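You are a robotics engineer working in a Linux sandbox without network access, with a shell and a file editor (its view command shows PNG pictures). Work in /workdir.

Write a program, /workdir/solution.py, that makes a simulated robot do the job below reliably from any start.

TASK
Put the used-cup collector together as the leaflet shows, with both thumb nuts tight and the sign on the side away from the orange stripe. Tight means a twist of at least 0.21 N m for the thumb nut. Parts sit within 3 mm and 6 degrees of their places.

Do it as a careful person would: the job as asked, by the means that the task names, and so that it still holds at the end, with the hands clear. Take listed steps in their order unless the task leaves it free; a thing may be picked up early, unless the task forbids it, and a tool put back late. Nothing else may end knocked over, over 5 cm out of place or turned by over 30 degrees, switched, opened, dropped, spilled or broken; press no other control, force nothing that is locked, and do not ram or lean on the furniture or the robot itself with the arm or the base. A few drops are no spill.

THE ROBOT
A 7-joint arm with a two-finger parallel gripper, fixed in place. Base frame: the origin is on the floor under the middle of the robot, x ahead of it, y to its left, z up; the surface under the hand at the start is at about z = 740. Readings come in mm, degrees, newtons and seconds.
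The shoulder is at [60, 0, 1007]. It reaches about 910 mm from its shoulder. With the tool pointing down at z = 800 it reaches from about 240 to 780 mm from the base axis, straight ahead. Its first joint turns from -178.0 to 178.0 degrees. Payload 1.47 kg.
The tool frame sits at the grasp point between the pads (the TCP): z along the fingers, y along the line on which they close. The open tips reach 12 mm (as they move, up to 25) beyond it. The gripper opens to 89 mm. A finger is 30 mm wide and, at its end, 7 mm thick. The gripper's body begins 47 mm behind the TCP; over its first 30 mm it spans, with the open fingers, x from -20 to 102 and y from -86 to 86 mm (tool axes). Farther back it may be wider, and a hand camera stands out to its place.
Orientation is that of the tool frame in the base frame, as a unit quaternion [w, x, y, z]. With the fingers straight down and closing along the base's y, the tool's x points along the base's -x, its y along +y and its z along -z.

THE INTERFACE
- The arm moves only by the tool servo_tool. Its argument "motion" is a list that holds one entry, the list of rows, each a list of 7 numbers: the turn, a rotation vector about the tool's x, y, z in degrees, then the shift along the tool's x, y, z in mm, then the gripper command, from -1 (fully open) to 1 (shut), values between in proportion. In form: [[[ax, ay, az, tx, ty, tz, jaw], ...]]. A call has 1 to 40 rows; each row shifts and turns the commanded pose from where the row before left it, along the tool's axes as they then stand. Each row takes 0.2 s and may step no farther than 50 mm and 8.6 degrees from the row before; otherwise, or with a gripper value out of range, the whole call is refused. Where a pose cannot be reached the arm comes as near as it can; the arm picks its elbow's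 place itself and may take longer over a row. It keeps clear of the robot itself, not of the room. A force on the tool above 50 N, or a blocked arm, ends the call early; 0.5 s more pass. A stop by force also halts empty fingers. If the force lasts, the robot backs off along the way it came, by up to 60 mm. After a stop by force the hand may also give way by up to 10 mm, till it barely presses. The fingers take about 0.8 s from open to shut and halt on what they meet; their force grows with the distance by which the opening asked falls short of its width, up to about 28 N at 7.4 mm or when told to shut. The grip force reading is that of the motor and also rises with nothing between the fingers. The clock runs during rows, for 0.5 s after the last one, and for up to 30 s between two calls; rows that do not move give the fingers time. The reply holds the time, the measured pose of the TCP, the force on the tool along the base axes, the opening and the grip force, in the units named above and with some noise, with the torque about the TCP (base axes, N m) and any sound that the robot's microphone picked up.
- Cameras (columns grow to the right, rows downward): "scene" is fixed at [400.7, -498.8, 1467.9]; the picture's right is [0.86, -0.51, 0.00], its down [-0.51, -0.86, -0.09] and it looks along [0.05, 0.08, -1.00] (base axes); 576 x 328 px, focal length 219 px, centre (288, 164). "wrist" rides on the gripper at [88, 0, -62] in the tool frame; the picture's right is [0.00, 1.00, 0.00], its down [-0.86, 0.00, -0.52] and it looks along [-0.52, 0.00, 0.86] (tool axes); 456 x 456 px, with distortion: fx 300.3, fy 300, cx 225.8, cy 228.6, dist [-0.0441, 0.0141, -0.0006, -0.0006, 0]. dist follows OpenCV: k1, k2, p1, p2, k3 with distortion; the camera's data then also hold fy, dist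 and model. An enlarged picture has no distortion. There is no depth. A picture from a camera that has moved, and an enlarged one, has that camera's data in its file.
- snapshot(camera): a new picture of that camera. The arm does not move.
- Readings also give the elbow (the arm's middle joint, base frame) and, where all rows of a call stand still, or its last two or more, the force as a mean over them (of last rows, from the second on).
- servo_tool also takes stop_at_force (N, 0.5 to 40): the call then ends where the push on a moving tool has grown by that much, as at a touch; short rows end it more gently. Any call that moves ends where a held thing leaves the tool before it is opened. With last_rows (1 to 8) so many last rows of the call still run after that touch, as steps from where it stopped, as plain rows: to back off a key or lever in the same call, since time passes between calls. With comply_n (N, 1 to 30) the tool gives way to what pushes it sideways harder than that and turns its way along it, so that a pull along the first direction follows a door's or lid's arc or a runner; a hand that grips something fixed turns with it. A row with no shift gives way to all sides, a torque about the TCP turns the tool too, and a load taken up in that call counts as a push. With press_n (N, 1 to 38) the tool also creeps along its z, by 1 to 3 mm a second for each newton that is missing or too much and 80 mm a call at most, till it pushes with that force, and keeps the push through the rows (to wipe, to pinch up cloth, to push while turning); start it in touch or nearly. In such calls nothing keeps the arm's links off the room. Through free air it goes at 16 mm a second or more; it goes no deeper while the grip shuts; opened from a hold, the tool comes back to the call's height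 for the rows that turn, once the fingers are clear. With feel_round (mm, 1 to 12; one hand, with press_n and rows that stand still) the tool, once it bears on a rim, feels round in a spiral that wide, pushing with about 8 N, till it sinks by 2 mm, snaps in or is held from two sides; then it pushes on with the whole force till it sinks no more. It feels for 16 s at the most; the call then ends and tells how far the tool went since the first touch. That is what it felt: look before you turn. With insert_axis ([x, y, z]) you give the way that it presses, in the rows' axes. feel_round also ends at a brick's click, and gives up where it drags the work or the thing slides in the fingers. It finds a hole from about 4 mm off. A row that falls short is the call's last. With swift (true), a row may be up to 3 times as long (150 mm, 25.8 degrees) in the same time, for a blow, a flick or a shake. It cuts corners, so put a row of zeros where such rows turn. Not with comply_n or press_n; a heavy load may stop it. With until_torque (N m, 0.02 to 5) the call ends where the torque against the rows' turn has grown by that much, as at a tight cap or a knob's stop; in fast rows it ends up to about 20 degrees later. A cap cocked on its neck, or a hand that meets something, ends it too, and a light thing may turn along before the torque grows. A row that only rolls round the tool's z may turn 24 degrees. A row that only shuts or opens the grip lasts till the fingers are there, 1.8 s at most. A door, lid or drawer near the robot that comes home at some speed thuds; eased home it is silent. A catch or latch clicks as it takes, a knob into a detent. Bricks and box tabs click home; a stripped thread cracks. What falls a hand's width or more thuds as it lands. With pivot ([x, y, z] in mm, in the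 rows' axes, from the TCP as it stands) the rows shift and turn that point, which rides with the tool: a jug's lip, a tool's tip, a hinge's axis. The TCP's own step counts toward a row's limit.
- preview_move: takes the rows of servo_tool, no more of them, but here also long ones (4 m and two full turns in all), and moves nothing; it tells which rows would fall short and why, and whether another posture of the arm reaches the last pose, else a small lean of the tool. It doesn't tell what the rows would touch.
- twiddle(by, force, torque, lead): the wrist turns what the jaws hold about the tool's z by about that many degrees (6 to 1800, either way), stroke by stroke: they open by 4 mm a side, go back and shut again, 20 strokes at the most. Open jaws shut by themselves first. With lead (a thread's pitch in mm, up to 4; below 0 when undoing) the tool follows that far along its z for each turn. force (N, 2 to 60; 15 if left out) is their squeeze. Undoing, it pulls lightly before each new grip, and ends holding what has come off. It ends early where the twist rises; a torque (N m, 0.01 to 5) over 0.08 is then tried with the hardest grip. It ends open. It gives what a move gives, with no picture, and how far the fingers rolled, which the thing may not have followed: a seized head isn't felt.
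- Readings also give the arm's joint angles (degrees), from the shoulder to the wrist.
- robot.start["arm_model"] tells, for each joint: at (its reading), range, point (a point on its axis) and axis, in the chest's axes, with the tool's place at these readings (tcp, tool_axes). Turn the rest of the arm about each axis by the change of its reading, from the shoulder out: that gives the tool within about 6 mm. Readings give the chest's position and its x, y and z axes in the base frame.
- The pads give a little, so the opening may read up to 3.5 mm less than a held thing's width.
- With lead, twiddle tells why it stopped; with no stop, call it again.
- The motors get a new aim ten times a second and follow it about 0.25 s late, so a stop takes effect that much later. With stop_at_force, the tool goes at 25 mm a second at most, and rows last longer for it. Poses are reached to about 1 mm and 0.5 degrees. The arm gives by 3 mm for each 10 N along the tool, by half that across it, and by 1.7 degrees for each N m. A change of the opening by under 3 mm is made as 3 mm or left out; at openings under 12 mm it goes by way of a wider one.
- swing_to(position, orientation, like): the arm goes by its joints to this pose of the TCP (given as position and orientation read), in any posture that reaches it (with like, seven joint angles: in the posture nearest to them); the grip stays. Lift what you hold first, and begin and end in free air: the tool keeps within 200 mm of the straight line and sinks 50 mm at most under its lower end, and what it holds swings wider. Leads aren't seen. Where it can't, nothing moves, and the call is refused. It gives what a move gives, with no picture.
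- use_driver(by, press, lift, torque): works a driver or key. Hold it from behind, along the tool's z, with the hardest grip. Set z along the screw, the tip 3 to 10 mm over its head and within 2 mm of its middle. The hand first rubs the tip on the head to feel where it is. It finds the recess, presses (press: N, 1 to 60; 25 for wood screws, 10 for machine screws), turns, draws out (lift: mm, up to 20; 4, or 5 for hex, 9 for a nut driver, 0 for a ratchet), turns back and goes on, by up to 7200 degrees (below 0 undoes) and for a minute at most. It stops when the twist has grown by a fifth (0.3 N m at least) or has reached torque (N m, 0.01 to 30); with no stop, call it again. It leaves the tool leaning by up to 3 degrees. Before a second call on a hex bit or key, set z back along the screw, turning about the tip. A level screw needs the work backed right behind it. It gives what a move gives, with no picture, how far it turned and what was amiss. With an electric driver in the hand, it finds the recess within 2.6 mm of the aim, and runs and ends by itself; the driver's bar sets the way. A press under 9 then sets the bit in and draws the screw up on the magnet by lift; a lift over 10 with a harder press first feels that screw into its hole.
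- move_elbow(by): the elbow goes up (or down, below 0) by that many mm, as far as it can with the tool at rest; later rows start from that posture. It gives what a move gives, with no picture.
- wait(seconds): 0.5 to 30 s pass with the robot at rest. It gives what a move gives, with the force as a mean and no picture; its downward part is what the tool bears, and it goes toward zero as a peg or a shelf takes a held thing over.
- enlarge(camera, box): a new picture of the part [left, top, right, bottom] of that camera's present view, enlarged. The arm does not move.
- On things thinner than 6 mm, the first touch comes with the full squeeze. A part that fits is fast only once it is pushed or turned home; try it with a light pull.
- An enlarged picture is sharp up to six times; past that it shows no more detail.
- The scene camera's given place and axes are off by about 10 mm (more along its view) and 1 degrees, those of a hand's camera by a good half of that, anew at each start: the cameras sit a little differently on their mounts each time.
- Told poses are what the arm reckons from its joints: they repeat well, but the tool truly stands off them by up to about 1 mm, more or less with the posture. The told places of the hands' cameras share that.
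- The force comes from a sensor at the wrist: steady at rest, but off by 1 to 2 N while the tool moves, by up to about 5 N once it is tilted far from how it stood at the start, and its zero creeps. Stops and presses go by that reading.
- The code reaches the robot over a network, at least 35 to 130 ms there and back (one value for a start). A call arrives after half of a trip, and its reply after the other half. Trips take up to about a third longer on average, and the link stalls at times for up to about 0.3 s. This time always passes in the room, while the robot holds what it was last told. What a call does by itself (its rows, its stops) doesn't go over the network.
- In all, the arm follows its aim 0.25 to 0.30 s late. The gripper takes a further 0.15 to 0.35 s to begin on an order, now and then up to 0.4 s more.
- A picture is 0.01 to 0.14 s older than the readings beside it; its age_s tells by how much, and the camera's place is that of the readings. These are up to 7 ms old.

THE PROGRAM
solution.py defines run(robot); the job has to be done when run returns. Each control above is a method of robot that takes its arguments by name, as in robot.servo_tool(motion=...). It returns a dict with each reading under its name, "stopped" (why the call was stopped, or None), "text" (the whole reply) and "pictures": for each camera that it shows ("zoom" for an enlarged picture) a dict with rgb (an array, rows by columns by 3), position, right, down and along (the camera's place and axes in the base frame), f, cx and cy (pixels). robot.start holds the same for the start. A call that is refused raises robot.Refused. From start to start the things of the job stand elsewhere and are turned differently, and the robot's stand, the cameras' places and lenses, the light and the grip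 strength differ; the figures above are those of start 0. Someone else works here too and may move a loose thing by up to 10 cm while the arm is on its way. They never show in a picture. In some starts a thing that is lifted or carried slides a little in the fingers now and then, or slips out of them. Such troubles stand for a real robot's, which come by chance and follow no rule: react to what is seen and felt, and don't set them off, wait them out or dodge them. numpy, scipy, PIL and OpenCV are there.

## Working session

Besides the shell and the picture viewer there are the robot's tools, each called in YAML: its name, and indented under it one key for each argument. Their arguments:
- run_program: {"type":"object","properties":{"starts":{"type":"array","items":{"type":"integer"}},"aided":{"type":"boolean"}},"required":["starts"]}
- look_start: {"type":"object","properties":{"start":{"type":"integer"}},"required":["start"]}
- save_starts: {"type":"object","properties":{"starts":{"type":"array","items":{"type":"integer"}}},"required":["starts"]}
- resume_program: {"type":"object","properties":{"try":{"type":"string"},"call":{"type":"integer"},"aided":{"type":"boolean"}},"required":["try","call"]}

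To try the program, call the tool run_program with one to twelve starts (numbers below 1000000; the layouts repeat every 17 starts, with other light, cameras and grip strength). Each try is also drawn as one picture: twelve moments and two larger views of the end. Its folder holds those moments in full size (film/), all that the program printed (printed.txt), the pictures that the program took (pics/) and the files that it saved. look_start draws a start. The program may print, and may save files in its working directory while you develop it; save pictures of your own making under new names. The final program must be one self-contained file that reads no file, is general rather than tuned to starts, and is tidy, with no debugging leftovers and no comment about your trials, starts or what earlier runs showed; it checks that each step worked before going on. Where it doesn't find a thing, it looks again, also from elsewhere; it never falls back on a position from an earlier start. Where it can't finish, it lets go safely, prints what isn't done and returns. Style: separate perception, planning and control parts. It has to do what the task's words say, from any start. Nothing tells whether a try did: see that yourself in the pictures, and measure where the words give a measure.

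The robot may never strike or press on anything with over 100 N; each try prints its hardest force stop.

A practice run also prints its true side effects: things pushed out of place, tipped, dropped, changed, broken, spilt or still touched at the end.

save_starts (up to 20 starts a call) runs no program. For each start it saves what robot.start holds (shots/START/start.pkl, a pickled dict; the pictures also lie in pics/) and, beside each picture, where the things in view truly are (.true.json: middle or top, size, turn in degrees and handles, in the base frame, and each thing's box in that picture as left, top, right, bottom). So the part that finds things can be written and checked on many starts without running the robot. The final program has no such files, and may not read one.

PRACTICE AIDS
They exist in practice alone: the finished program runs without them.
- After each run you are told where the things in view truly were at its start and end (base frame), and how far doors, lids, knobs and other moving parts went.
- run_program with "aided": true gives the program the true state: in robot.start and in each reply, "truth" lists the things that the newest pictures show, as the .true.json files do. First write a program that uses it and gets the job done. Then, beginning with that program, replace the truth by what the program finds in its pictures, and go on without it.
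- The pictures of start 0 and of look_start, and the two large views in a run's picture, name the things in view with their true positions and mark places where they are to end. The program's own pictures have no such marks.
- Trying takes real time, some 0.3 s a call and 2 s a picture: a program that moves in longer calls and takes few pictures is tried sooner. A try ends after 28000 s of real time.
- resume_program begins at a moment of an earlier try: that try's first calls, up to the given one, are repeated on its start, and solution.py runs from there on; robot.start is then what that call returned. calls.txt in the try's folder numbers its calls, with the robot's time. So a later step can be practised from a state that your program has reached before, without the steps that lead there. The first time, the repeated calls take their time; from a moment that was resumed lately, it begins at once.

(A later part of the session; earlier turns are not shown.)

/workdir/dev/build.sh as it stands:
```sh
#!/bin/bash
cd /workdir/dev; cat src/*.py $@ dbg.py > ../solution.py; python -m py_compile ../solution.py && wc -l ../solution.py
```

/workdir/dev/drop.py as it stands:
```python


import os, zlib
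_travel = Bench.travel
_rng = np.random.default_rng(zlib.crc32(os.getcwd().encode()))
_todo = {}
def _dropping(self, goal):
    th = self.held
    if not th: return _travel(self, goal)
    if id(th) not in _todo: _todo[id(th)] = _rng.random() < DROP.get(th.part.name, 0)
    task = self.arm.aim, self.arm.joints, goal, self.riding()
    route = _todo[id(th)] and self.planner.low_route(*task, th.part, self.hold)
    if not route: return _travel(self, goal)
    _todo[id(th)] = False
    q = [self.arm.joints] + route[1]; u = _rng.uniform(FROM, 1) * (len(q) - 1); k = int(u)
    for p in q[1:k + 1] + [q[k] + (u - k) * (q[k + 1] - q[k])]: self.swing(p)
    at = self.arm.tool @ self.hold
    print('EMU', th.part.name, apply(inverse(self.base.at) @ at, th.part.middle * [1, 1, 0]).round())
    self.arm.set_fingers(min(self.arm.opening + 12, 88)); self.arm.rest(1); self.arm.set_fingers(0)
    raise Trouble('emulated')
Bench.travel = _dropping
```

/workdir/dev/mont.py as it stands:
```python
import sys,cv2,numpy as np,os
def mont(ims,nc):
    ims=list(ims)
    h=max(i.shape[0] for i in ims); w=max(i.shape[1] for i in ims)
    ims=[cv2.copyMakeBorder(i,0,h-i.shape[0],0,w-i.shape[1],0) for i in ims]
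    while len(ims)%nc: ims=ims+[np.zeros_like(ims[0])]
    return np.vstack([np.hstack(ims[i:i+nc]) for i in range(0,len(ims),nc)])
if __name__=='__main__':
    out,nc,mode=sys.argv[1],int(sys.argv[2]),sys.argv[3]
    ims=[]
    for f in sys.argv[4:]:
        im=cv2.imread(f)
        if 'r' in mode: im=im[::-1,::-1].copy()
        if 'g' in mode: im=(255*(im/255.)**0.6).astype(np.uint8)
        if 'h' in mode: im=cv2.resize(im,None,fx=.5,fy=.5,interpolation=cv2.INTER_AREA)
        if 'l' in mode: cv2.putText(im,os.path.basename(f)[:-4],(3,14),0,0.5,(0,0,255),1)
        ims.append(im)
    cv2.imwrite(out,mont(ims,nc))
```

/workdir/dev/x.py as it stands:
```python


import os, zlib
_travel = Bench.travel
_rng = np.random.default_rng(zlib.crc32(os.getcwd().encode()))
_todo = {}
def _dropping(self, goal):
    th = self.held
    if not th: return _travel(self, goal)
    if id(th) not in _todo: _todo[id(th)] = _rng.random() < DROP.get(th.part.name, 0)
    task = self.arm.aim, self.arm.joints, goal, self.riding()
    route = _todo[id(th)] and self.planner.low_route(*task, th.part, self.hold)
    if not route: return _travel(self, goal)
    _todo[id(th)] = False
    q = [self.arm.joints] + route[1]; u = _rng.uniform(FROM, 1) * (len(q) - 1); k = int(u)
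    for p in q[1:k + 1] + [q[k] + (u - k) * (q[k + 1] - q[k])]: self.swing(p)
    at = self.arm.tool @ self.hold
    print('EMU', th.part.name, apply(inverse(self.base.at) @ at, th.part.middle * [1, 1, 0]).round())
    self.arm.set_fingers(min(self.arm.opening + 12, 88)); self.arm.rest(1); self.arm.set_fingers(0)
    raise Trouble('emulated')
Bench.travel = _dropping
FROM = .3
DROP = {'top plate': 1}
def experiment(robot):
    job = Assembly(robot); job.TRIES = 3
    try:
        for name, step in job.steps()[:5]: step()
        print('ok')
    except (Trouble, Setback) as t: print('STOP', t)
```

run_program:
  starts: [140,141,142,143,144,145]

```text
start 140: the program ran to its end; ended at 292 s after 177 calls; force stops 0; side effects: none; picture: runs/040_start140/film.png
truly, at the start (base frame, mm): drain bottle middle [208.0, -571.0, 800.0], turned -100.0 degrees; top plate middle [308.0, -262.0, 761.0], turned 48.0 degrees; cup tube middle [502.0, -57.0, 805.0], turned 3.0 degrees; cup tube middle [583.0, -201.0, 805.0], turned 163.0 degrees; drain funnel middle [300.0, -774.0, 775.0], turned -23.0 degrees; strainer middle [225.0, -687.0, 752.0], turned -166.0 degrees; cup sign middle [93.0, -567.0, 795.0], turned -135.0 degrees; thumb nut middle [141.0, -429.0, 747.0], turned -65.0 degrees; thumb nut middle [60.0, -474.0, 747.0], turned 115.0 degrees; cup collector leaflet middle [526.0, -526.0, 973.0], turned -135.0 degrees; cup collector base middle [396.0, -396.0, 824.0], turned -135.0 degrees
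truly, at the end (base frame, mm): drain bottle middle [438.0, -408.0, 814.0], turned -62.0 degrees; top plate middle [351.0, -352.0, 846.0], turned 170.0 degrees; cup tube middle [455.0, -338.0, 819.0], turned 154.0 degrees; cup tube middle [337.0, -454.0, 819.0], turned 133.0 degrees; drain funnel middle [300.0, -774.0, 775.0], turned -23.0 degrees; strainer middle [225.0, -687.0, 752.0], turned -166.0 degrees; cup sign middle [93.0, -567.0, 795.0], turned -135.0 degrees; thumb nut middle [141.0, -429.0, 747.0], turned -65.0 degrees; thumb nut middle [60.0, -474.0, 747.0], turned 115.0 degrees; cup collector leaflet middle [526.0, -526.0, 973.0], turned -135.0 degrees; cup collector base middle [396.0, -396.0, 824.0], turned -135.0 degrees
EMU top plate [-63.  11. 198.]
Trying again: emulated.
STOP the drain bottle has left its place
real 340 s, cpu 91 s

start 141: the program ran to its end; ended at 456 s after 247 calls; force stops 0; side effects: none; picture: runs/040_start141/film.png
truly, at the start (base frame, mm): drain bottle middle [342.0, -292.0, 800.0], turned -12.0 degrees; top plate middle [308.0, -77.0, 761.0], turned -92.0 degrees; cup tube middle [289.0, 207.0, 805.0], turned 135.0 degrees; cup tube middle [474.0, 308.0, 805.0], turned 51.0 degrees; drain funnel middle [444.0, -433.0, 760.0], turned -49.0 degrees; strainer middle [624.0, -316.0, 752.0], turned -77.0 degrees; cup sign middle [367.0, -385.0, 795.0], turned -90.0 degrees; thumb nut middle [305.0, -408.0, 747.0], turned 80.0 degrees; thumb nut middle [232.0, -326.0, 747.0], turned 43.0 degrees; green tea pack middle [310.0, -560.0, 749.0], turned -86.0 degrees; brown tea-break box left inner wall middle [193.0, -686.0, 741.0], turned to 0.0 degrees (shut 90.0, open 0.0); brown tea-break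 box left wall top middle [193.0, -720.0, 741.0], turned to 0.0 degrees (shut 90.0, open 0.0); brown tea-break box left outer wall middle [193.0, -755.0, 741.0], turned to -0.0 degrees (shut 90.0, open 0.0)
truly, at the end (base frame, mm): drain bottle middle [460.0, -49.0, 814.0], turned -12.0 degrees; top plate middle [460.0, -50.0, 895.0], turned -90.0 degrees; cup tube middle [461.0, -131.0, 819.0], turned 44.0 degrees; cup tube middle [459.0, 32.0, 819.0], turned 156.0 degrees; drain funnel middle [444.0, -433.0, 760.0], turned -49.0 degrees; strainer middle [624.0, -316.0, 752.0], turned -77.0 degrees; cup sign middle [367.0, -385.0, 795.0], turned -90.0 degrees; thumb nut middle [305.0, -408.0, 747.0], turned 80.0 degrees; thumb nut middle [232.0, -326.0, 747.0], turned 43.0 degrees; cup collector leaflet middle [644.0, -50.0, 973.0], turned -90.0 degrees; cup collector base middle [460.0, -50.0, 824.0], turned -90.0 degrees
truly, parts that move: brown tea-break box left inner wall turns from 90 (shut) to 0 (open) degrees: 0 at the start, 0 to 0 on the way, 0 at the end; brown tea-break box left wall top turns from 90 (shut) to 0 (open) degrees: 0 at the start, 0 to 0 on the way, 0 at the end; brown tea-break box left outer wall turns from 90 (shut) to 0 (open) degrees: -0 at the start, -0 to -0 on the way, -0 at the end
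EMU top plate [-93. -10. 173.]
Trying again: emulated.
ok
real 653 s, cpu 224 s

start 142: the program ran to its end; ended at 427 s after 231 calls; force stops 0; side effects: none; picture: runs/040_start142/film.png
truly, at the start (base frame, mm): drain bottle middle [547.0, -172.0, 800.0], turned -82.0 degrees; top plate middle [395.0, 50.0, 761.0], turned -90.0 degrees; cup tube middle [362.0, 405.0, 805.0], turned -133.0 degrees; cup tube middle [541.0, 305.0, 805.0], turned 51.0 degrees; drain funnel middle [734.0, -206.0, 775.0], turned -57.0 degrees; strainer middle [399.0, -200.0, 752.0], turned -53.0 degrees; cup sign middle [466.0, -285.0, 795.0], turned -90.0 degrees; thumb nut middle [394.0, -307.0, 747.0], turned -36.0 degrees; thumb nut middle [473.0, -169.0, 747.0], turned -149.0 degrees; cup collector base middle [560.0, 50.0, 824.0], turned -90.0 degrees; green tea pack middle [410.0, -460.0, 749.0], turned -86.0 degrees; cup collector leaflet middle [744.0, 50.0, 973.0], turned -90.0 degrees
truly, at the end (base frame, mm): drain bottle middle [560.0, 49.0, 814.0], turned -22.0 degrees; top plate middle [560.0, 50.0, 895.0], turned -90.0 degrees; cup tube middle [560.0, 132.0, 819.0], turned 75.0 degrees; cup tube middle [561.0, -31.0, 819.0], turned 66.0 degrees; drain funnel middle [734.0, -206.0, 775.0], turned -57.0 degrees; strainer middle [399.0, -200.0, 752.0], turned -53.0 degrees; cup sign middle [466.0, -285.0, 795.0], turned -90.0 degrees; thumb nut middle [394.0, -307.0, 747.0], turned -36.0 degrees; thumb nut middle [473.0, -169.0, 747.0], turned -149.0 degrees; cup collector leaflet middle [744.0, 50.0, 973.0], turned -90.0 degrees; cup collector base middle [560.0, 50.0, 824.0], turned -90.0 degrees
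EMU top plate [-105.    1.  169.]
Trying again: emulated.
ok
real 622 s, cpu 189 s

start 143: the program ran to its end; ended at 425 s after 233 calls; force stops 0; side effects: none; picture: runs/040_start143/film.png
truly, at the start (base frame, mm): drain bottle middle [453.0, -208.0, 800.0], turned -87.0 degrees; top plate middle [295.0, 50.0, 761.0], turned -90.0 degrees; cup tube middle [275.0, 349.0, 805.0], turned 141.0 degrees; cup tube middle [419.0, 308.0, 805.0], turned 11.0 degrees; drain funnel middle [510.0, -299.0, 775.0], turned 178.0 degrees; strainer middle [314.0, -206.0, 752.0], turned -28.0 degrees; cup sign middle [366.0, -285.0, 795.0], turned -90.0 degrees; thumb nut middle [237.0, -155.0, 747.0], turned 105.0 degrees; thumb nut middle [321.0, -286.0, 747.0], turned 69.0 degrees; cup collector leaflet middle [645.0, 48.0, 973.0], turned -91.0 degrees; cup collector base middle [460.0, 50.0, 824.0], turned -90.0 degrees
truly, at the end (base frame, mm): drain bottle middle [460.0, 49.0, 814.0], turned -132.0 degrees; top plate middle [459.0, 51.0, 895.0], turned -90.0 degrees; cup tube middle [460.0, 132.0, 819.0], turned 96.0 degrees; cup tube middle [460.0, -32.0, 819.0], turned -49.0 degrees; drain funnel middle [510.0, -299.0, 775.0], turned 178.0 degrees; strainer middle [314.0, -206.0, 752.0], turned -28.0 degrees; cup sign middle [366.0, -285.0, 795.0], turned -90.0 degrees; thumb nut middle [237.0, -155.0, 747.0], turned 105.0 degrees; thumb nut middle [321.0, -286.0, 747.0], turned 69.0 degrees; cup collector leaflet middle [645.0, 48.0, 973.0], turned -91.0 degrees; cup collector base middle [460.0, 50.0, 824.0], turned -90.0 degrees
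EMU top plate [-96.   1. 169.]
Trying again: emulated.
ok
real 623 s, cpu 188 s

start 144: the program ran to its end; ended at 426 s after 232 calls; force stops 0; side effects: cc nut1 on the floor; picture: runs/040_start144/film.png
truly, at the start (base frame, mm): drain bottle middle [190.0, -652.0, 800.0], turned 48.0 degrees; top plate middle [266.0, -248.0, 758.0], turned -135.0 degrees; cup tube middle [432.0, 19.0, 805.0], turned -4.0 degrees; cup tube middle [566.0, -204.0, 805.0], turned 85.0 degrees; drain funnel middle [125.0, -549.0, 775.0], turned 123.0 degrees; strainer middle [-8.0, -476.0, 752.0], turned -130.0 degrees; cup sign middle [22.0, -567.0, 795.0], turned -135.0 degrees; thumb nut middle [54.0, -437.0, 747.0], turned 20.0 degrees; thumb nut middle [87.0, -368.0, 747.0], turned -12.0 degrees; cup collector leaflet middle [455.0, -526.0, 973.0], turned -135.0 degrees; cup collector base middle [325.0, -396.0, 824.0], turned -135.0 degrees
truly, at the end (base frame, mm): drain bottle middle [326.0, -396.0, 814.0], turned -132.0 degrees; top plate middle [326.0, -397.0, 895.0], turned -135.0 degrees; cup tube middle [383.0, -338.0, 819.0], turned -109.0 degrees; cup tube middle [267.0, -454.0, 819.0], turned 129.0 degrees; drain funnel middle [125.0, -549.0, 775.0], turned 123.0 degrees; strainer middle [-8.0, -476.0, 752.0], turned -130.0 degrees; cup sign middle [22.0, -567.0, 795.0], turned -135.0 degrees; thumb nut middle [54.0, -437.0, 747.0], turned 20.0 degrees; cup collector leaflet middle [455.0, -526.0, 973.0], turned -135.0 degrees; cup collector base middle [325.0, -396.0, 824.0], turned -135.0 degrees
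EMU top plate [-129.   30.  150.]
Trying again: emulated.
ok
real 646 s, cpu 211 s

start 145: the program ran to its end; ended at 439 s after 237 calls; force stops 0; side effects: none; picture: runs/040_start145/film.png
truly, at the start (base frame, mm): drain bottle middle [236.0, -576.0, 800.0], turned -133.0 degrees; top plate middle [377.0, -226.0, 757.0], turned -133.0 degrees; cup tube middle [598.0, -6.0, 805.0], turned -134.0 degrees; cup tube middle [726.0, -193.0, 805.0], turned 65.0 degrees; drain funnel middle [327.0, -670.0, 775.0], turned -44.0 degrees; strainer middle [215.0, -424.0, 752.0], turned -149.0 degrees; cup sign middle [128.0, -531.0, 795.0], turned -135.0 degrees; thumb nut middle [162.0, -323.0, 747.0], turned -36.0 degrees; thumb nut middle [134.0, -399.0, 747.0], turned -50.0 degrees; cup collector base middle [431.0, -361.0, 824.0], turned -135.0 degrees; tap bonnet middle [742.0, -7.0, 763.0], turned -135.0 degrees; cup collector leaflet middle [561.0, -491.0, 973.0], turned -135.0 degrees; drip float middle [679.0, 141.0, 752.0], turned -135.0 degrees
truly, at the end (base frame, mm): drain bottle middle [432.0, -360.0, 814.0], turned 47.0 degrees; top plate middle [350.0, -263.0, 751.0], turned -132.0 degrees; cup tube middle [490.0, -303.0, 819.0], turned 61.0 degrees; cup tube middle [374.0, -419.0, 819.0], turned -175.0 degrees; drain funnel middle [327.0, -670.0, 775.0], turned -44.0 degrees; strainer middle [215.0, -424.0, 752.0], turned -149.0 degrees; cup sign middle [128.0, -531.0, 795.0], turned -135.0 degrees; thumb nut middle [162.0, -323.0, 747.0], turned -36.0 degrees; thumb nut middle [134.0, -399.0, 747.0], turned -50.0 degrees; cup collector base middle [431.0, -361.0, 824.0], turned -135.0 degrees; cup collector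 leaflet middle [561.0, -491.0, 973.0], turned -135.0 degrees
EMU top plate [-56.  21. 189.]
Trying again: emulated.
Trying again: the fingers missed the top plate.
STOP the fingers missed the top plate
real 647 s, cpu 217 s
```

```bash
cd /workdir/dev; for s in 140 141 142 143 144 145; do echo == $s; grep -A40 "dropped" ../runs/040_start$s/notes.txt | grep -v "still there" | head -9 | cut -c1-150; done; ls ../runs/040_start140/film ../runs/040_start140/n*.png | tail -22 | tr '\n' ' '; ls ../runs/040_start145/n*.png | tail -3
```

```text
== 140
45/171 dropped: top plate [-62.58  11.13 229.51]
46/177 collector: base m0.58 e0.58 v1.00 at[-0.4  0.1 -0. ] tilt0.0 [-0.41  0.07 -0.    0.   -0.    0.08]
== 141
45/189 dropped: top plate [-92.95 -10.41 205.06]
46/195 collector: base m0.69 e0.69 v0.95 at[-0.1  0.4 -0. ] tilt0.0 [-0.07  0.37 -0.01  0.   -0.    0.16]
50/211 search: top plate m0.67 e0.67 v0.98 at[-105.9   12.4   11.8] tilt1.8 m0.26 e0.30 v0.90 at[  1.2   1.8 145.9] tilt5.1 m0.17 e0.19 v0.95 at[-109.
54/223 examined: top plate m0.70 e0.70 v1.00 at[-106.    12.8   12.2] tilt1.8
57/228 before grasp: top plate m0.70 e0.70 v0.69 at[-105.5   12.7   12.9] tilt2.1 [  0.     0.    32.18 127.28 127.28   0.  ]
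58/231 grip: 37.90 [0.1 0.2 0.5]
59/235 in hand: top plate m0.69 e0.72 v0.58 at[-105.6   12.5   52.2] tilt2.1 [-0.11 -0.07 -0.05 -0.04  0.26  0.04] 37.90 [-0.1  0.2 -1.3]
60/241 in hand: top plate m0.71 e0.71 v0.58 at[ -0.8  -0.4 184.9] tilt0.1 [-0.01 -0.03  0.01  0.02 -0.01 -0.  ] 37.90 [-0.3  0.  -1.4]
61/241 carrier: base m0.00 e0.00 v0.00 at[0. 0. 0.] tilt0.0 [0. 0. 0. 0. 0. 0.]
== 142
46/173 dropped: top plate [-105.53    0.91  200.23]
47/179 collector: base m0.74 e0.74 v1.00 at[ 0.1  0.3 -0. ] tilt0.0 [ 0.06  0.31 -0.01 -0.   -0.    0.19]
51/195 search: top plate m0.68 e0.68 v1.00 at[-103.4    0.9   12.3] tilt1.8 m0.30 e0.34 v0.85 at[ -0.7   0.5 142.2] tilt8.2 m0.25 e0.25 v0.99 at[-103.
55/207 examined: top plate m0.74 e0.74 v1.00 at[-103.2    1.    11.9] tilt2.0
58/212 before grasp: top plate m0.74 e0.74 v0.69 at[-103.3    0.9   12.1] tilt2.3 [   0.      0.     32.18  127.28 -127.28   -0.  ]
59/215 grip: 38.00 [-0.3  0.2  0.4]
60/219 in hand: top plate m0.60 e0.77 v0.58 at[-103.     0.7   52.3] tilt2.3 [-0.14 -0.15  0.31  0.14 -0.03 -0.06] 38.00 [-0.3 -0.1 -1. ]
61/225 in hand: top plate m0.74 e0.74 v0.58 at[  0.4  -0.2 184.8] tilt0.1 [-0.02  0.01  0.02  0.   -0.    0.  ] 38.00 [-0.1  0.6 -1.2]
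62/225 carrier: base m0.00 e0.00 v0.00 at[0. 0. 0.] tilt0.0 [0. 0. 0. 0. 0. 0.]
== 143
46/175 dropped: top plate [-95.85   0.88 201.12]
47/181 collector: base m0.74 e0.74 v0.95 at[-0.5 -0.4 -0. ] tilt0.0 [-0.52 -0.44 -0.   -0.   -0.    0.34]
51/197 search: top plate m0.72 e0.72 v0.98 at[-105.6   11.2   10.9] tilt1.5 m0.34 e0.41 v0.89 at[ -1.3   0.1 143.8] tilt8.2 m0.29 e0.35 v0.76 at[  4.1
55/209 examined: top plate m0.77 e0.77 v1.00 at[-105.4   10.7   11.7] tilt1.6
58/214 before grasp: top plate m0.80 e0.80 v0.69 at[-104.8   10.6   12.6] tilt2.0 [  0.     0.    32.18 127.28 127.28   0.  ]
59/217 grip: 38.10 [ 0.7 -0.3  0.1]
60/221 in hand: top plate m0.76 e0.78 v0.57 at[-105.    10.3   52.5] tilt2.1 [0.   0.24 0.09 0.09 0.24 0.2 ] 38.10 [ 0.5 -0.3 -1.7]
61/227 in hand: top plate m0.77 e0.77 v0.57 at[ -0.1  -0.1 184.8] tilt0.1 [ 0.08  0.04 -0.04 -0.07 -0.01  0.02] 38.10 [ 0.5 -0.1 -1.7]
62/227 carrier: base m0.00 e0.00 v0.00 at[0. 0. 0.] tilt0.0 [0. 0. 0. 0. 0. 0.]
== 144
46/174 dropped: top plate [-128.78   28.38  182.12]
47/180 collector: base m0.83 e0.83 v1.00 at[ 0.2 -0.3  0. ] tilt0.0 [ 0.2  -0.3   0.01  0.   -0.    0.1 ]
51/196 search: top plate m0.76 e0.76 v1.00 at[-126.    28.6    8.8] tilt5.6 m0.33 e0.35 v0.85 at[  0.2   0.2 144.3] tilt1.2 m0.21 e0.21 v1.00 at[-125.
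55/208 examined: top plate m0.85 e0.85 v0.92 at[-126.1   29.1    8.8] tilt5.7
58/213 before grasp: top plate m0.74 e0.74 v0.69 at[-126.2   29.5    9.7] tilt5.2 [  0.     0.    32.18 127.28 127.28   0.  ]
59/216 grip: 38.10 [0.6 0.1 0.1]
60/220 in hand: top plate m0.79 e0.79 v0.58 at[-126.2   28.7   49.2] tilt5.2 [ 0.1  -0.27  0.1  -0.06 -0.13 -0.12] 38.10 [ 0.6  0.3 -1.9]
61/226 in hand: top plate m0.79 e0.79 v0.58 at[  0.1   0.  184.7] tilt0.0 [ 0.03 -0.01  0.01 -0.01 -0.   -0.01] 38.10 [ 0.6  0.5 -1.9]
62/226 carrier: base m0.00 e0.00 v0.00 at[0. 0. 0.] tilt0.0 [0. 0. 0. 0. 0. 0.]
== 145
46/173 dropped: top plate [-57.   21.2 221.2]
47/179 collector: base m0.77 e0.77 v1.00 at[ 0.7  0.2 -0. ] tilt0.0 [ 0.75  0.18 -0.02 -0.   -0.   -0.06]
51/195 search: top plate m0.62 e0.62 v1.00 at[-141.3   10.9   16.1] tilt0.4 m0.37 e0.42 v0.94 at[ -0.9  -0.6 144.8] tilt1.8 m0.31 e0.31 v1.00 at[-123.
55/207 examined: top plate m0.59 e0.59 v0.91 at[-141.    10.6   15.6] tilt0.2
58/212 before grasp: top plate m0.51 e0.51 v0.69 at[-141.1   10.6   16.6] tilt0.2 [   0.      0.     32.18  127.28 -127.28   -0.  ]
59/215 grip: 0.00 [ 0.8 -0.5  0.6]
60/217 TROUBLE: the fingers missed the top plate
61/223 collector: base m0.78 e0.78 v0.97 at[ 0.6  0.4 -0. ] tilt0.0 [ 0.6   0.37 -0.02 -0.   -0.   -0.12]
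65/227 locate: top plate m0.62 e0.62 v0.99 at[-141.4   10.3   16.4] tilt0.3
../runs/040_start140/n032.png ../runs/040_start140/n034.png ../runs/040_start140/n036.png ../runs/040_start140/n040.png ../runs/040_start140/n041.png ../runs/040_start140/n043.png ../runs/040_start140/n045.png ../runs/040_start140/n046.png  ../runs/040_start140/film: 00_0s.png 01_20s.png 02_39s.png 03_52s.png 04_97s.png 05_115s.png 06_139s.png 07_167s.png 08_198s.png 09_221s.png 10_261s.png 11_292s.png ../runs/040_start145/n061.png
../runs/040_start145/n065.png
../runs/040_start145/n066.png
```

```bash
cd /workdir/dev; python mont.py /tmp/m.png 4 1 ../runs/040_start140/n045.png ../runs/040_start140/n046.png ../runs/040_start145/n051.png ../runs/040_start145/n058.png; grep -n "before grasp: top\|in hand: top\|locate: top" ../runs/040_start144/notes.txt | cut -c1-150; grep things ../runs/040_start144/notes.txt | cut -c1-700
```

```text
42:41/154 locate: top plate m0.76 e0.76 v0.95 at[-147.    63.     8.7] tilt2.6
43:42/159 before grasp: top plate m0.80 e0.80 v0.69 at[-147.6   63.3    8.7] tilt2.8 [  0.     0.    32.18 127.28 127.28   0.  ]
45:44/166 in hand: top plate m0.80 e0.80 v0.58 at[-147.7   63.6   48.2] tilt2.8 [-0.03 -0.28 -0.06 -0.13 -0.11 -0.1 ] 38.10 [ 0.1  0.3 -2. ]
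54:58/213 before grasp: top plate m0.74 e0.74 v0.69 at[-126.2   29.5    9.7] tilt5.2 [  0.     0.    32.18 127.28 127.28   0.  ]
56:60/220 in hand: top plate m0.79 e0.79 v0.58 at[-126.2   28.7   49.2] tilt5.2 [ 0.1  -0.27  0.1  -0.06 -0.13 -0.12] 38.10 [ 0.6  0.3 -1.9]
57:61/226 in hand: top plate m0.79 e0.79 v0.58 at[  0.1   0.  184.7] tilt0.0 [ 0.03 -0.01  0.01 -0.01 -0.   -0.01] 38.10 [ 0.6  0.5 -1.9]
1/38 things: 9 [('fittings', [-0.0, 0.0, -0.0, 0.0, 0.0, 0.0]), ('leaflet', [87.0, -0.0, 100.0, 0.0, 36.0, 0.0]), ('base', [0.0, 0.0, 0.0, 0.0, 0.0, 0.0]), ('top plate', [-147.0, 63.0, 11.0, 2.0, -0.0, -0.0]), ('cup tube', [35.0, 307.0, 0.0, 0.0, 0.0, 45.0]), ('cup tube', [-218.0, 369.0, 2.0, 2.0, 0.0, 45.0]), ('drain bottle', [86.0, -277.0, -2.0, -0.0, -0.0, 45.0]), ('drain funnel', [-34.0, -249.0, -1.0, 0.0, 0.0, 45.0]), ('sign', [-98.0, -336.0, -1.0, -4.0, -1.0, -180.0]), ('strainer', [-179.0, -293.0, -0.0, 0.0, 0.0, 45.0]), ('thumb nut', [-189.0, -149.0, -0.0, 0.0, 0.0, 45.0]), ('thumb nut', [-164.0, -222.0, -0.0, 0.0, -0.0, 45.0])]
```

View /tmp/m.png

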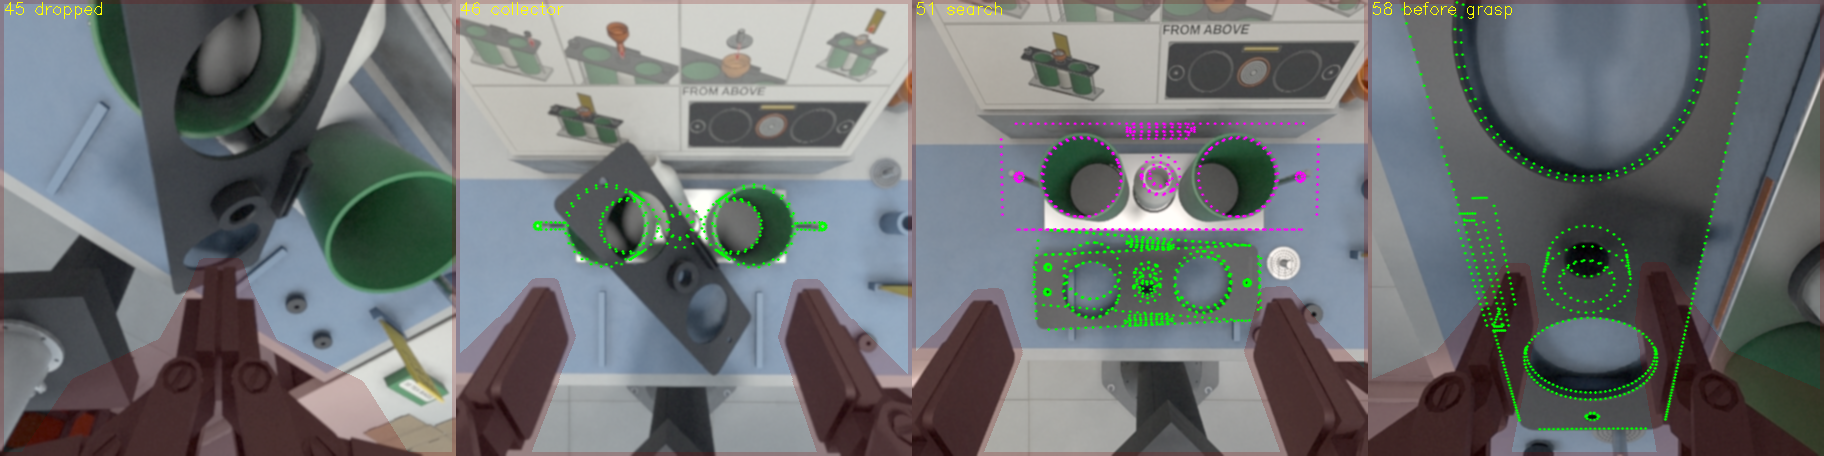

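```bash
cd /workdir/dev; cat drop.py > x.py; cat >> x.py <<'E'
FROM = .1
DROP = {'drain bottle': .6, 'cup tube': .3, 'top plate': 0, 'thumb nut': .4, 'drain funnel': .9, 'strainer': 1, 'sign': .8}
E
./build.sh x.py
```

```text
2138 ../solution.py
```

run_program:
  starts: [146,147,148,149,150,151,152,153]

```text
start 146: the program ran to its end; ended at 8112 s after 3382 calls; force stops 0; side effects: cc nut1 on the floor; picture: runs/041_start146/film.png
truly, at the start (base frame, mm): drain bottle middle [253.0, -534.0, 800.0], turned -41.0 degrees; top plate middle [315.0, -244.0, 761.0], turned -135.0 degrees; cup tube middle [637.0, -29.0, 805.0], turned 29.0 degrees; cup tube middle [711.0, -210.0, 805.0], turned 84.0 degrees; drain funnel middle [376.0, -721.0, 775.0], turned 153.0 degrees; strainer middle [209.0, -455.0, 752.0], turned -147.0 degrees; cup sign middle [128.0, -531.0, 795.0], turned -135.0 degrees; thumb nut middle [128.0, -436.0, 747.0], turned -124.0 degrees; thumb nut middle [61.0, -496.0, 747.0], turned 128.0 degrees; green tea pack middle [-35.0, -615.0, 749.0], turned -131.0 degrees; cup collector base middle [431.0, -361.0, 824.0], turned -135.0 degrees; cup collector leaflet middle [561.0, -491.0, 973.0], turned -135.0 degrees
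truly, at the end (base frame, mm): drain bottle middle [431.0, -361.0, 814.0], turned -85.0 degrees; top plate middle [431.0, -360.0, 895.0], turned -135.0 degrees; cup tube middle [490.0, -302.0, 819.0], turned 42.0 degrees; cup tube middle [374.0, -418.0, 819.0], turned -43.0 degrees; drain funnel middle [376.0, -721.0, 775.0], turned 153.0 degrees; strainer middle [208.0, -455.0, 752.0], turned -147.0 degrees; cup sign middle [128.0, -531.0, 795.0], turned -135.0 degrees; thumb nut middle [327.0, -465.0, 905.0], turned 142.0 degrees; cup collector leaflet middle [566.0, -495.0, 973.0], turned -135.0 degrees; cup collector base middle [431.0, -361.0, 824.0], turned -135.0 degrees
truly, parts that move: brown tea-break box left inner wall turns from 90 (shut) to 0 (open) degrees: 0 at the start, 0 to 0 on the way, 0 at the end; brown tea-break box left lid wing turns from 90 (shut) to 0 (open) degrees: 0 at the start, 0 to 0 on the way, 0 at the end; brown tea-break box tuck flap turns from 90 (shut) to 0 (open) degrees: -0 at the start, -0 to -0 on the way, -0 at the end
Trying again: the arm was stopped on its way (stopped in row 3: the held thing left the tool; the commanded pose is now the measured one).
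Trying again: the arm was stopped on its way (stopped in row 1: the held thing left the tool; the commanded pose is now the measured one).
EMU cup tube [-105.   80.   48.]
Trying again: emulated.
EMU cup tube [-104.  272.   45.]
Trying again: emulated.
Trying again: the cup tube is not where it was.
EMU thumb nut [ -86. -226.  125.]
Trying again: emulated.
Trying again: the arm was stopped on its way (stopped in row 38: the held thing left the tool; the commanded pose is now the measured one).
EMU thumb nut [ -35. -216.  135.]
Trying again: emulated.
Trying again: there is no way to take the thumb nut.
Trying again: the thumb nut is not where it was.
Trying again: the thumb nut is not where it was.
Trying again: there is no way to take the thumb nut.
Trying again: the thumb nut is not where it was.
Trying again: the fingers missed the thumb nut.
Stopped: the thumb nut is not where it was. Not done: the thumb nuts, the funnel, the strainer, the sign.
real 8052 s, cpu 3534 s

start 147: the program ran to its end; ended at 2976 s after 1248 calls; force stops 0; side effects: none; picture: runs/041_start147/film.png
truly, at the start (base frame, mm): drain bottle middle [212.0, -519.0, 800.0], turned -139.0 degrees; top plate middle [243.0, -244.0, 761.0], turned -132.0 degrees; cup tube middle [437.0, -82.0, 805.0], turned 145.0 degrees; cup tube middle [645.0, -130.0, 805.0], turned 137.0 degrees; drain funnel middle [116.0, -561.0, 775.0], turned -32.0 degrees; strainer middle [181.0, -674.0, 752.0], turned -154.0 degrees; cup sign middle [57.0, -531.0, 795.0], turned -135.0 degrees; thumb nut middle [162.0, -481.0, 747.0], turned 57.0 degrees; thumb nut middle [28.0, -500.0, 747.0], turned -95.0 degrees; cup collector leaflet middle [490.0, -491.0, 973.0], turned -135.0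 degrees; cup collector base middle [361.0, -361.0, 824.0], turned -135.0 degrees
truly, at the end (base frame, mm): top plate middle [360.0, -360.0, 895.0], turned -135.0 degrees; cup tube middle [302.0, -419.0, 819.0], turned 4.0 degrees; cup tube middle [418.0, -303.0, 819.0], turned -52.0 degrees; drain funnel middle [361.0, -361.0, 903.0], turned 15.0 degrees; strainer middle [360.0, -360.0, 939.0], turned 18.0 degrees; cup sign middle [393.0, -393.0, 945.0], turned 45.0 degrees; thumb nut middle [257.0, -465.0, 897.0], turned -137.0 degrees; thumb nut middle [464.0, -256.0, 897.0], turned 48.0 degrees; cup collector leaflet middle [490.0, -491.0, 973.0], turned -135.0 degrees; cup collector base middle [360.0, -361.0, 824.0], turned -135.0 degrees
truly, parts that move: brown tea-break box left inner wall turns from 90 (shut) to 0 (open) degrees: 0 at the start, 0 to 0 on the way, 0 at the end
EMU drain bottle [ -82. -101.   59.]
Trying again: emulated.
Trying again: the arm was stopped on its way (stopped in row 3: the held thing left the tool; the commanded pose is now the measured one).
Trying again: the cup tube is not where it was.
EMU cup tube [-106.   -8.   59.]
Trying again: emulated.
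Trying again: the cup tube does not go in.
EMU cup tube [ 13. 315.  43.]
Trying again: emulated.
Going back: the drain bottle has left its place.
EMU thumb nut [ -37. -219.  117.]
Trying again: emulated.
EMU drain funnel [ -57. -254.   62.]
Trying again: emulated.
EMU strainer [-60.  -1. 217.]
Trying again: emulated.
EMU sign [ 38.  -1. 215.]
Trying again: emulated.
The collector is put together.
real 3624 s, cpu 968 s

start 148: the program ran to its end; ended at 1794 s after 747 calls; force stops 0; side effects: none; picture: runs/041_start148/film.png
truly, at the start (base frame, mm): drain bottle middle [495.0, -273.0, 800.0], turned -6.0 degrees; top plate middle [269.0, -12.0, 760.0], turned -91.0 degrees; cup tube middle [351.0, 252.0, 805.0], turned 170.0 degrees; cup tube middle [498.0, 317.0, 805.0], turned 59.0 degrees; drain funnel middle [454.0, -332.0, 760.0], turned 110.0 degrees; strainer middle [345.0, -241.0, 752.0], turned -108.0 degrees; cup sign middle [367.0, -385.0, 795.0], turned -90.0 degrees; thumb nut middle [246.0, -379.0, 747.0], turned 42.0 degrees; thumb nut middle [585.0, -378.0, 747.0], turned 82.0 degrees; cup collector leaflet middle [644.0, -50.0, 973.0], turned -90.0 degrees; cup collector base middle [460.0, -50.0, 824.0], turned -90.0 degrees
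truly, at the end (base frame, mm): drain bottle middle [460.0, -50.0, 814.0], turned -126.0 degrees; top plate middle [459.0, -50.0, 895.0], turned -90.0 degrees; cup tube middle [460.0, -132.0, 819.0], turned -160.0 degrees; cup tube middle [459.0, 32.0, 819.0], turned 179.0 degrees; drain funnel middle [460.0, -49.0, 903.0], turned -98.0 degrees; strainer middle [460.0, -49.0, 939.0], turned 170.0 degrees; cup sign middle [503.0, -50.0, 945.0], turned -90.0 degrees; thumb nut middle [460.0, 97.0, 897.0], turned 142.0 degrees; thumb nut middle [460.0, -197.0, 897.0], turned 106.0 degrees; cup collector leaflet middle [644.0, -50.0, 973.0], turned -90.0 degrees; cup collector base middle [460.0, -50.0, 824.0], turned -90.0 degrees
truly, parts that move: brown tea-break box left inner wall turns from 90 (shut) to 0 (open) degrees: 0 at the start, 0 to 0 on the way, 0 at the end
EMU drain bottle [  18. -217.   69.]
Trying again: emulated.
EMU thumb nut [  -0. -154.  185.]
Trying again: emulated.
EMU drain funnel [-105. -110.  140.]
Trying again: emulated.
EMU strainer [-106.  -36.  170.]
Trying again: emulated.
The collector is put together.
real 2524 s, cpu 638 s

start 149: the program ran to its end; ended at 3154 s after 1326 calls; force stops 0; side effects: none; picture: runs/041_start149/film.png
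truly, at the start (base frame, mm): drain bottle middle [244.0, -627.0, 800.0], turned 120.0 degrees; top plate middle [279.0, -350.0, 761.0], turned -135.0 degrees; cup tube middle [571.0, -87.0, 805.0], turned 170.0 degrees; cup tube middle [600.0, -268.0, 805.0], turned 100.0 degrees; drain funnel middle [256.0, -765.0, 775.0], turned -28.0 degrees; strainer middle [178.0, -574.0, 752.0], turned -104.0 degrees; cup sign middle [93.0, -637.0, 795.0], turned -135.0 degrees; thumb nut middle [97.0, -486.0, 747.0], turned 118.0 degrees; thumb nut middle [149.0, -664.0, 747.0], turned -146.0 degrees; tap bonnet middle [707.0, -113.0, 763.0], turned -135.0 degrees; cup collector base middle [396.0, -467.0, 824.0], turned -135.0 degrees; cup collector leaflet middle [524.0, -597.0, 973.0], turned -136.0 degrees; tap plunger middle [788.0, -89.0, 768.0], turned -135.0 degrees
truly, at the end (base frame, mm): top plate middle [396.0, -466.0, 895.0], turned -135.0 degrees; cup tube middle [454.0, -408.0, 819.0], turned 98.0 degrees; cup tube middle [337.0, -525.0, 819.0], turned 89.0 degrees; drain funnel middle [396.0, -466.0, 903.0], turned 152.0 degrees; strainer middle [395.0, -466.0, 939.0], turned 80.0 degrees; thumb nut middle [500.0, -363.0, 897.0], turned -170.0 degrees; thumb nut middle [292.0, -571.0, 897.0], turned 113.0 degrees; cup collector leaflet middle [525.0, -597.0, 973.0], turned -136.0 degrees; cup collector base middle [396.0, -467.0, 824.0], turned -135.0 degrees
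truly, parts that move: brown tea-break box left inner wall turns from 90 (shut) to 0 (open) degrees: 0 at the start, 0 to 0 on the way, 0 at the end
EMU drain bottle [ -46. -189.   42.]
Trying again: emulated.
EMU cup tube [-76. -65.  48.]
Trying again: emulated.
EMU cup tube [-110.  230.   44.]
Trying again: emulated.
EMU thumb nut [   0. -241.  109.]
Trying again: emulated.
EMU drain funnel [ -30. -278.   41.]
Trying again: emulated.
EMU strainer [-136. -177.   60.]
Trying again: emulated.
Trying again: the strainer is not where it was.
EMU sign [  6.  -1. 247.]
Trying again: emulated.
Trying again: there is no way to take the sign.
Trying again: there is no way to take the sign.
Trying again: the sign is not where it was.
Trying again: there is no way to take the sign.
Trying again: there is no way to take the sign.
Stopped: there is no way to take the sign. Not done: the sign.
real 3908 s, cpu 1268 s

start 150: the program ran to its end; ended at 1424 s after 632 calls; force stops 0; side effects: none; picture: runs/041_start150/film.png
truly, at the start (base frame, mm): drain bottle middle [222.0, -612.0, 800.0], turned -27.0 degrees; top plate middle [279.0, -350.0, 761.0], turned -135.0 degrees; cup tube middle [509.0, -143.0, 805.0], turned 15.0 degrees; cup tube middle [676.0, -342.0, 805.0], turned -135.0 degrees; drain funnel middle [208.0, -743.0, 775.0], turned -75.0 degrees; strainer middle [163.0, -566.0, 752.0], turned -135.0 degrees; cup sign middle [93.0, -637.0, 795.0], turned -135.0 degrees; thumb nut middle [108.0, -473.0, 747.0], turned 138.0 degrees; thumb nut middle [63.0, -594.0, 747.0], turned -72.0 degrees; cup collector base middle [396.0, -467.0, 824.0], turned -135.0 degrees; tap bonnet middle [707.0, -113.0, 763.0], turned -135.0 degrees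; cup collector leaflet middle [531.0, -591.0, 973.0], turned -135.0 degrees
truly, at the end (base frame, mm): top plate middle [396.0, -467.0, 895.0], turned -135.0 degrees; cup tube middle [454.0, -408.0, 819.0], turned -15.0 degrees; cup tube middle [338.0, -524.0, 819.0], turned 160.0 degrees; drain funnel middle [397.0, -467.0, 903.0], turned 0.0 degrees; strainer middle [397.0, -467.0, 939.0], turned -71.0 degrees; cup sign middle [429.0, -499.0, 945.0], turned 45.0 degrees; thumb nut middle [292.0, -570.0, 897.0], turned 163.0 degrees; thumb nut middle [500.0, -363.0, 897.0], turned 134.0 degrees; cup collector leaflet middle [531.0, -591.0, 973.0], turned -135.0 degrees; cup collector base middle [396.0, -467.0, 824.0], turned -135.0 degrees
truly, parts that move: brown tea-break box left inner wall turns from 90 (shut) to 0 (open) degrees: 0 at the start, 0 to 0 on the way, 0 at the end
Trying again: the cup tube is not where it was.
EMU cup tube [102. 303.  45.]
Trying again: emulated.
EMU drain funnel [ -80. -217.   59.]
Trying again: emulated.
EMU strainer [-124.  -82.  120.]
Trying again: emulated.
The collector is put together.
real 1850 s, cpu 331 s

start 151: the program ran to its end; ended at 3605 s after 1820 calls; force stops 0; side effects: none; picture: runs/041_start151/film.png
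truly, at the start (base frame, mm): drain bottle middle [128.0, -605.0, 800.0], turned -10.0 degrees; top plate middle [216.0, -357.0, 761.0], turned -139.0 degrees; cup tube middle [430.0, -205.0, 805.0], turned 5.0 degrees; cup tube middle [600.0, -300.0, 805.0], turned 131.0 degrees; drain funnel middle [179.0, -715.0, 775.0], turned 48.0 degrees; strainer middle [70.0, -670.0, 752.0], turned 166.0 degrees; cup sign middle [22.0, -637.0, 795.0], turned -135.0 degrees; thumb nut middle [48.0, -568.0, 747.0], turned -94.0 degrees; thumb nut middle [-12.0, -545.0, 747.0], turned -129.0 degrees; cup collector base middle [325.0, -467.0, 824.0], turned -135.0 degrees; cup collector leaflet middle [455.0, -597.0, 973.0], turned -135.0 degrees
truly, at the end (base frame, mm): top plate middle [325.0, -467.0, 895.0], turned -135.0 degrees; cup tube middle [267.0, -524.0, 819.0], turned 80.0 degrees; cup tube middle [382.0, -409.0, 819.0], turned -27.0 degrees; drain funnel middle [324.0, -467.0, 903.0], turned 108.0 degrees; strainer middle [323.0, -467.0, 939.0], turned 98.0 degrees; thumb nut middle [221.0, -571.0, 897.0], turned -152.0 degrees; thumb nut middle [429.0, -363.0, 897.0], turned 67.0 degrees; cup collector leaflet middle [455.0, -597.0, 973.0], turned -135.0 degrees; cup collector base middle [325.0, -467.0, 824.0], turned -135.0 degrees
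truly, parts that move: brown tea-break box left inner wall turns from 90 (shut) to 0 (open) degrees: 0 at the start, 0 to 0 on the way, 0 at the end; brown tea-break box left wall top turns from 90 (shut) to 0 (open) degrees: 0 at the start, 0 to 0 on the way, 0 at the end; brown tea-break box left outer wall turns from 90 (shut) to 0 (open) degrees: -0 at the start, -0 to -0 on the way, -0 at the end; brown tea-break box left back ear turns from 90 (shut) to 0 (open) degrees: 0 at the start, 0 to 0 on the way, 0 at the end; brown tea-break box left lid wing turns from 90 (shut) to 0 (open) degrees: 0 at the start, 0 to 0 on the way, 0 at the end
EMU cup tube [  1. 258.  45.]
Trying again: emulated.
EMU thumb nut [-110. -257.   55.]
Trying again: emulated.
Trying again: the thumb nut is not where it was.
EMU strainer [-104.  -79.  166.]
Trying again: emulated.
Trying again: the fingers met something on the way to the strainer.
EMU sign [ 39.  -2. 213.]
Trying again: emulated.
Trying again: the sign is nowhere to be seen.
Trying again: the sign is nowhere to be seen.
Trying again: the sign is nowhere to be seen.
Trying again: the sign is nowhere to be seen.
Trying again: the sign is nowhere to be seen.
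Stopped: the sign is nowhere to be seen. Not done: the sign.
real 3615 s, cpu 889 s

start 152: the program ran to its end; ended at 1589 s after 702 calls; force stops 0; side effects: none; picture: runs/041_start152/film.png
truly, at the start (base frame, mm): drain bottle middle [233.0, -586.0, 800.0], turned -26.0 degrees; top plate middle [315.0, -315.0, 761.0], turned -135.0 degrees; cup tube middle [557.0, -57.0, 805.0], turned 65.0 degrees; cup tube middle [588.0, -217.0, 805.0], turned 42.0 degrees; drain funnel middle [51.0, -597.0, 775.0], turned -177.0 degrees; strainer middle [233.0, -704.0, 752.0], turned 123.0 degrees; cup sign middle [128.0, -602.0, 795.0], turned -135.0 degrees; thumb nut middle [151.0, -514.0, 747.0], turned -141.0 degrees; thumb nut middle [112.0, -454.0, 747.0], turned -17.0 degrees; cup collector base middle [431.0, -431.0, 824.0], turned -135.0 degrees
truly, at the end (base frame, mm): top plate middle [431.0, -431.0, 895.0], turned -135.0 degrees; cup tube middle [490.0, -373.0, 819.0], turned 171.0 degrees; cup tube middle [373.0, -489.0, 819.0], turned -33.0 degrees; drain funnel middle [431.0, -431.0, 903.0], turned -132.0 degrees; strainer middle [431.0, -431.0, 939.0], turned -143.0 degrees; cup sign middle [464.0, -463.0, 945.0], turned -135.0 degrees; thumb nut middle [327.0, -535.0, 897.0], turned 66.0 degrees; thumb nut middle [535.0, -327.0, 897.0], turned -107.0 degrees; cup collector leaflet middle [564.0, -554.0, 973.0], turned -135.0 degrees; cup collector base middle [431.0, -431.0, 824.0], turned -135.0 degrees
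truly, parts that move: brown tea-break box left inner wall turns from 90 (shut) to 0 (open) degrees: 0 at the start, 0 to 0 on the way, 0 at the end; brown tea-break box left wall top turns from 90 (shut) to 0 (open) degrees: 0 at the start, 0 to 0 on the way, 0 at the end; brown tea-break box left lid wing turns from 90 (shut) to 0 (open) degrees: 0 at the start, 0 to 0 on the way, 0 at the end; brown tea-break box left outer wall turns from 90 (shut) to 0 (open) degrees: -0 at the start, -0 to -0 on the way, -0 at the end
EMU drain bottle [-27. -32.  49.]
Trying again: emulated.
EMU cup tube [-83. 135.  45.]
Trying again: emulated.
EMU thumb nut [-114.   89.  145.]
Trying again: emulated.
EMU drain funnel [-43.  -7. 181.]
Trying again: emulated.
Trying again: the arm was stopped on its way (the held thing left the tool; the commanded pose is now the measured one).
The collector is put together.
real 2162 s, cpu 424 s

start 153: the program ran to its end; ended at 1583 s after 710 calls; force stops 0; side effects: none; picture: runs/041_start153/film.png
truly, at the start (base frame, mm): drain bottle middle [173.0, -573.0, 800.0], turned -164.0 degrees; top plate middle [220.0, -269.0, 761.0], turned 44.0 degrees; cup tube middle [388.0, -100.0, 805.0], turned -139.0 degrees; cup tube middle [614.0, -239.0, 805.0], turned 16.0 degrees; drain funnel middle [81.0, -691.0, 759.0], turned -26.0 degrees; strainer middle [23.0, -477.0, 752.0], turned -57.0 degrees; cup sign middle [22.0, -567.0, 795.0], turned -135.0 degrees; thumb nut middle [111.0, -524.0, 747.0], turned -105.0 degrees; thumb nut middle [60.0, -407.0, 747.0], turned -39.0 degrees; cup collector leaflet middle [455.0, -526.0, 973.0], turned -135.0 degrees; cup collector base middle [325.0, -396.0,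 824.0], turned -135.0 degrees; tap bonnet middle [636.0, -43.0, 763.0], turned -135.0 degrees; grey tap button middle [629.0, 49.0, 748.0], turned -135.0 degrees
truly, at the end (base frame, mm): top plate middle [325.0, -397.0, 895.0], turned -135.0 degrees; cup tube middle [268.0, -454.0, 819.0], turned 146.0 degrees; cup tube middle [383.0, -339.0, 819.0], turned -173.0 degrees; drain funnel middle [325.0, -396.0, 903.0], turned 57.0 degrees; strainer middle [325.0, -397.0, 939.0], turned -33.0 degrees; cup sign middle [357.0, -429.0, 945.0], turned -135.0 degrees; thumb nut middle [221.0, -500.0, 897.0], turned 160.0 degrees; thumb nut middle [429.0, -292.0, 897.0], turned -108.0 degrees; cup collector leaflet middle [455.0, -526.0, 973.0], turned -135.0 degrees; cup collector base middle [325.0, -396.0, 824.0], turned -135.0 degrees
truly, parts that move: brown tea-break box left inner wall turns from 90 (shut) to 0 (open) degrees: 0 at the start, 0 to 0 on the way, 0 at the end
EMU cup tube [ 18. 253.  44.]
Trying again: emulated.
EMU drain funnel [-17.  -1. 184.]
Trying again: emulated.
EMU strainer [-48.  -1. 218.]
Trying again: emulated.
Trying again: the fingers met something on the way to the strainer.
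EMU sign [ -95. -256.   41.]
Trying again: emulated.
The collector is put together.
real 2157 s, cpu 381 s
```

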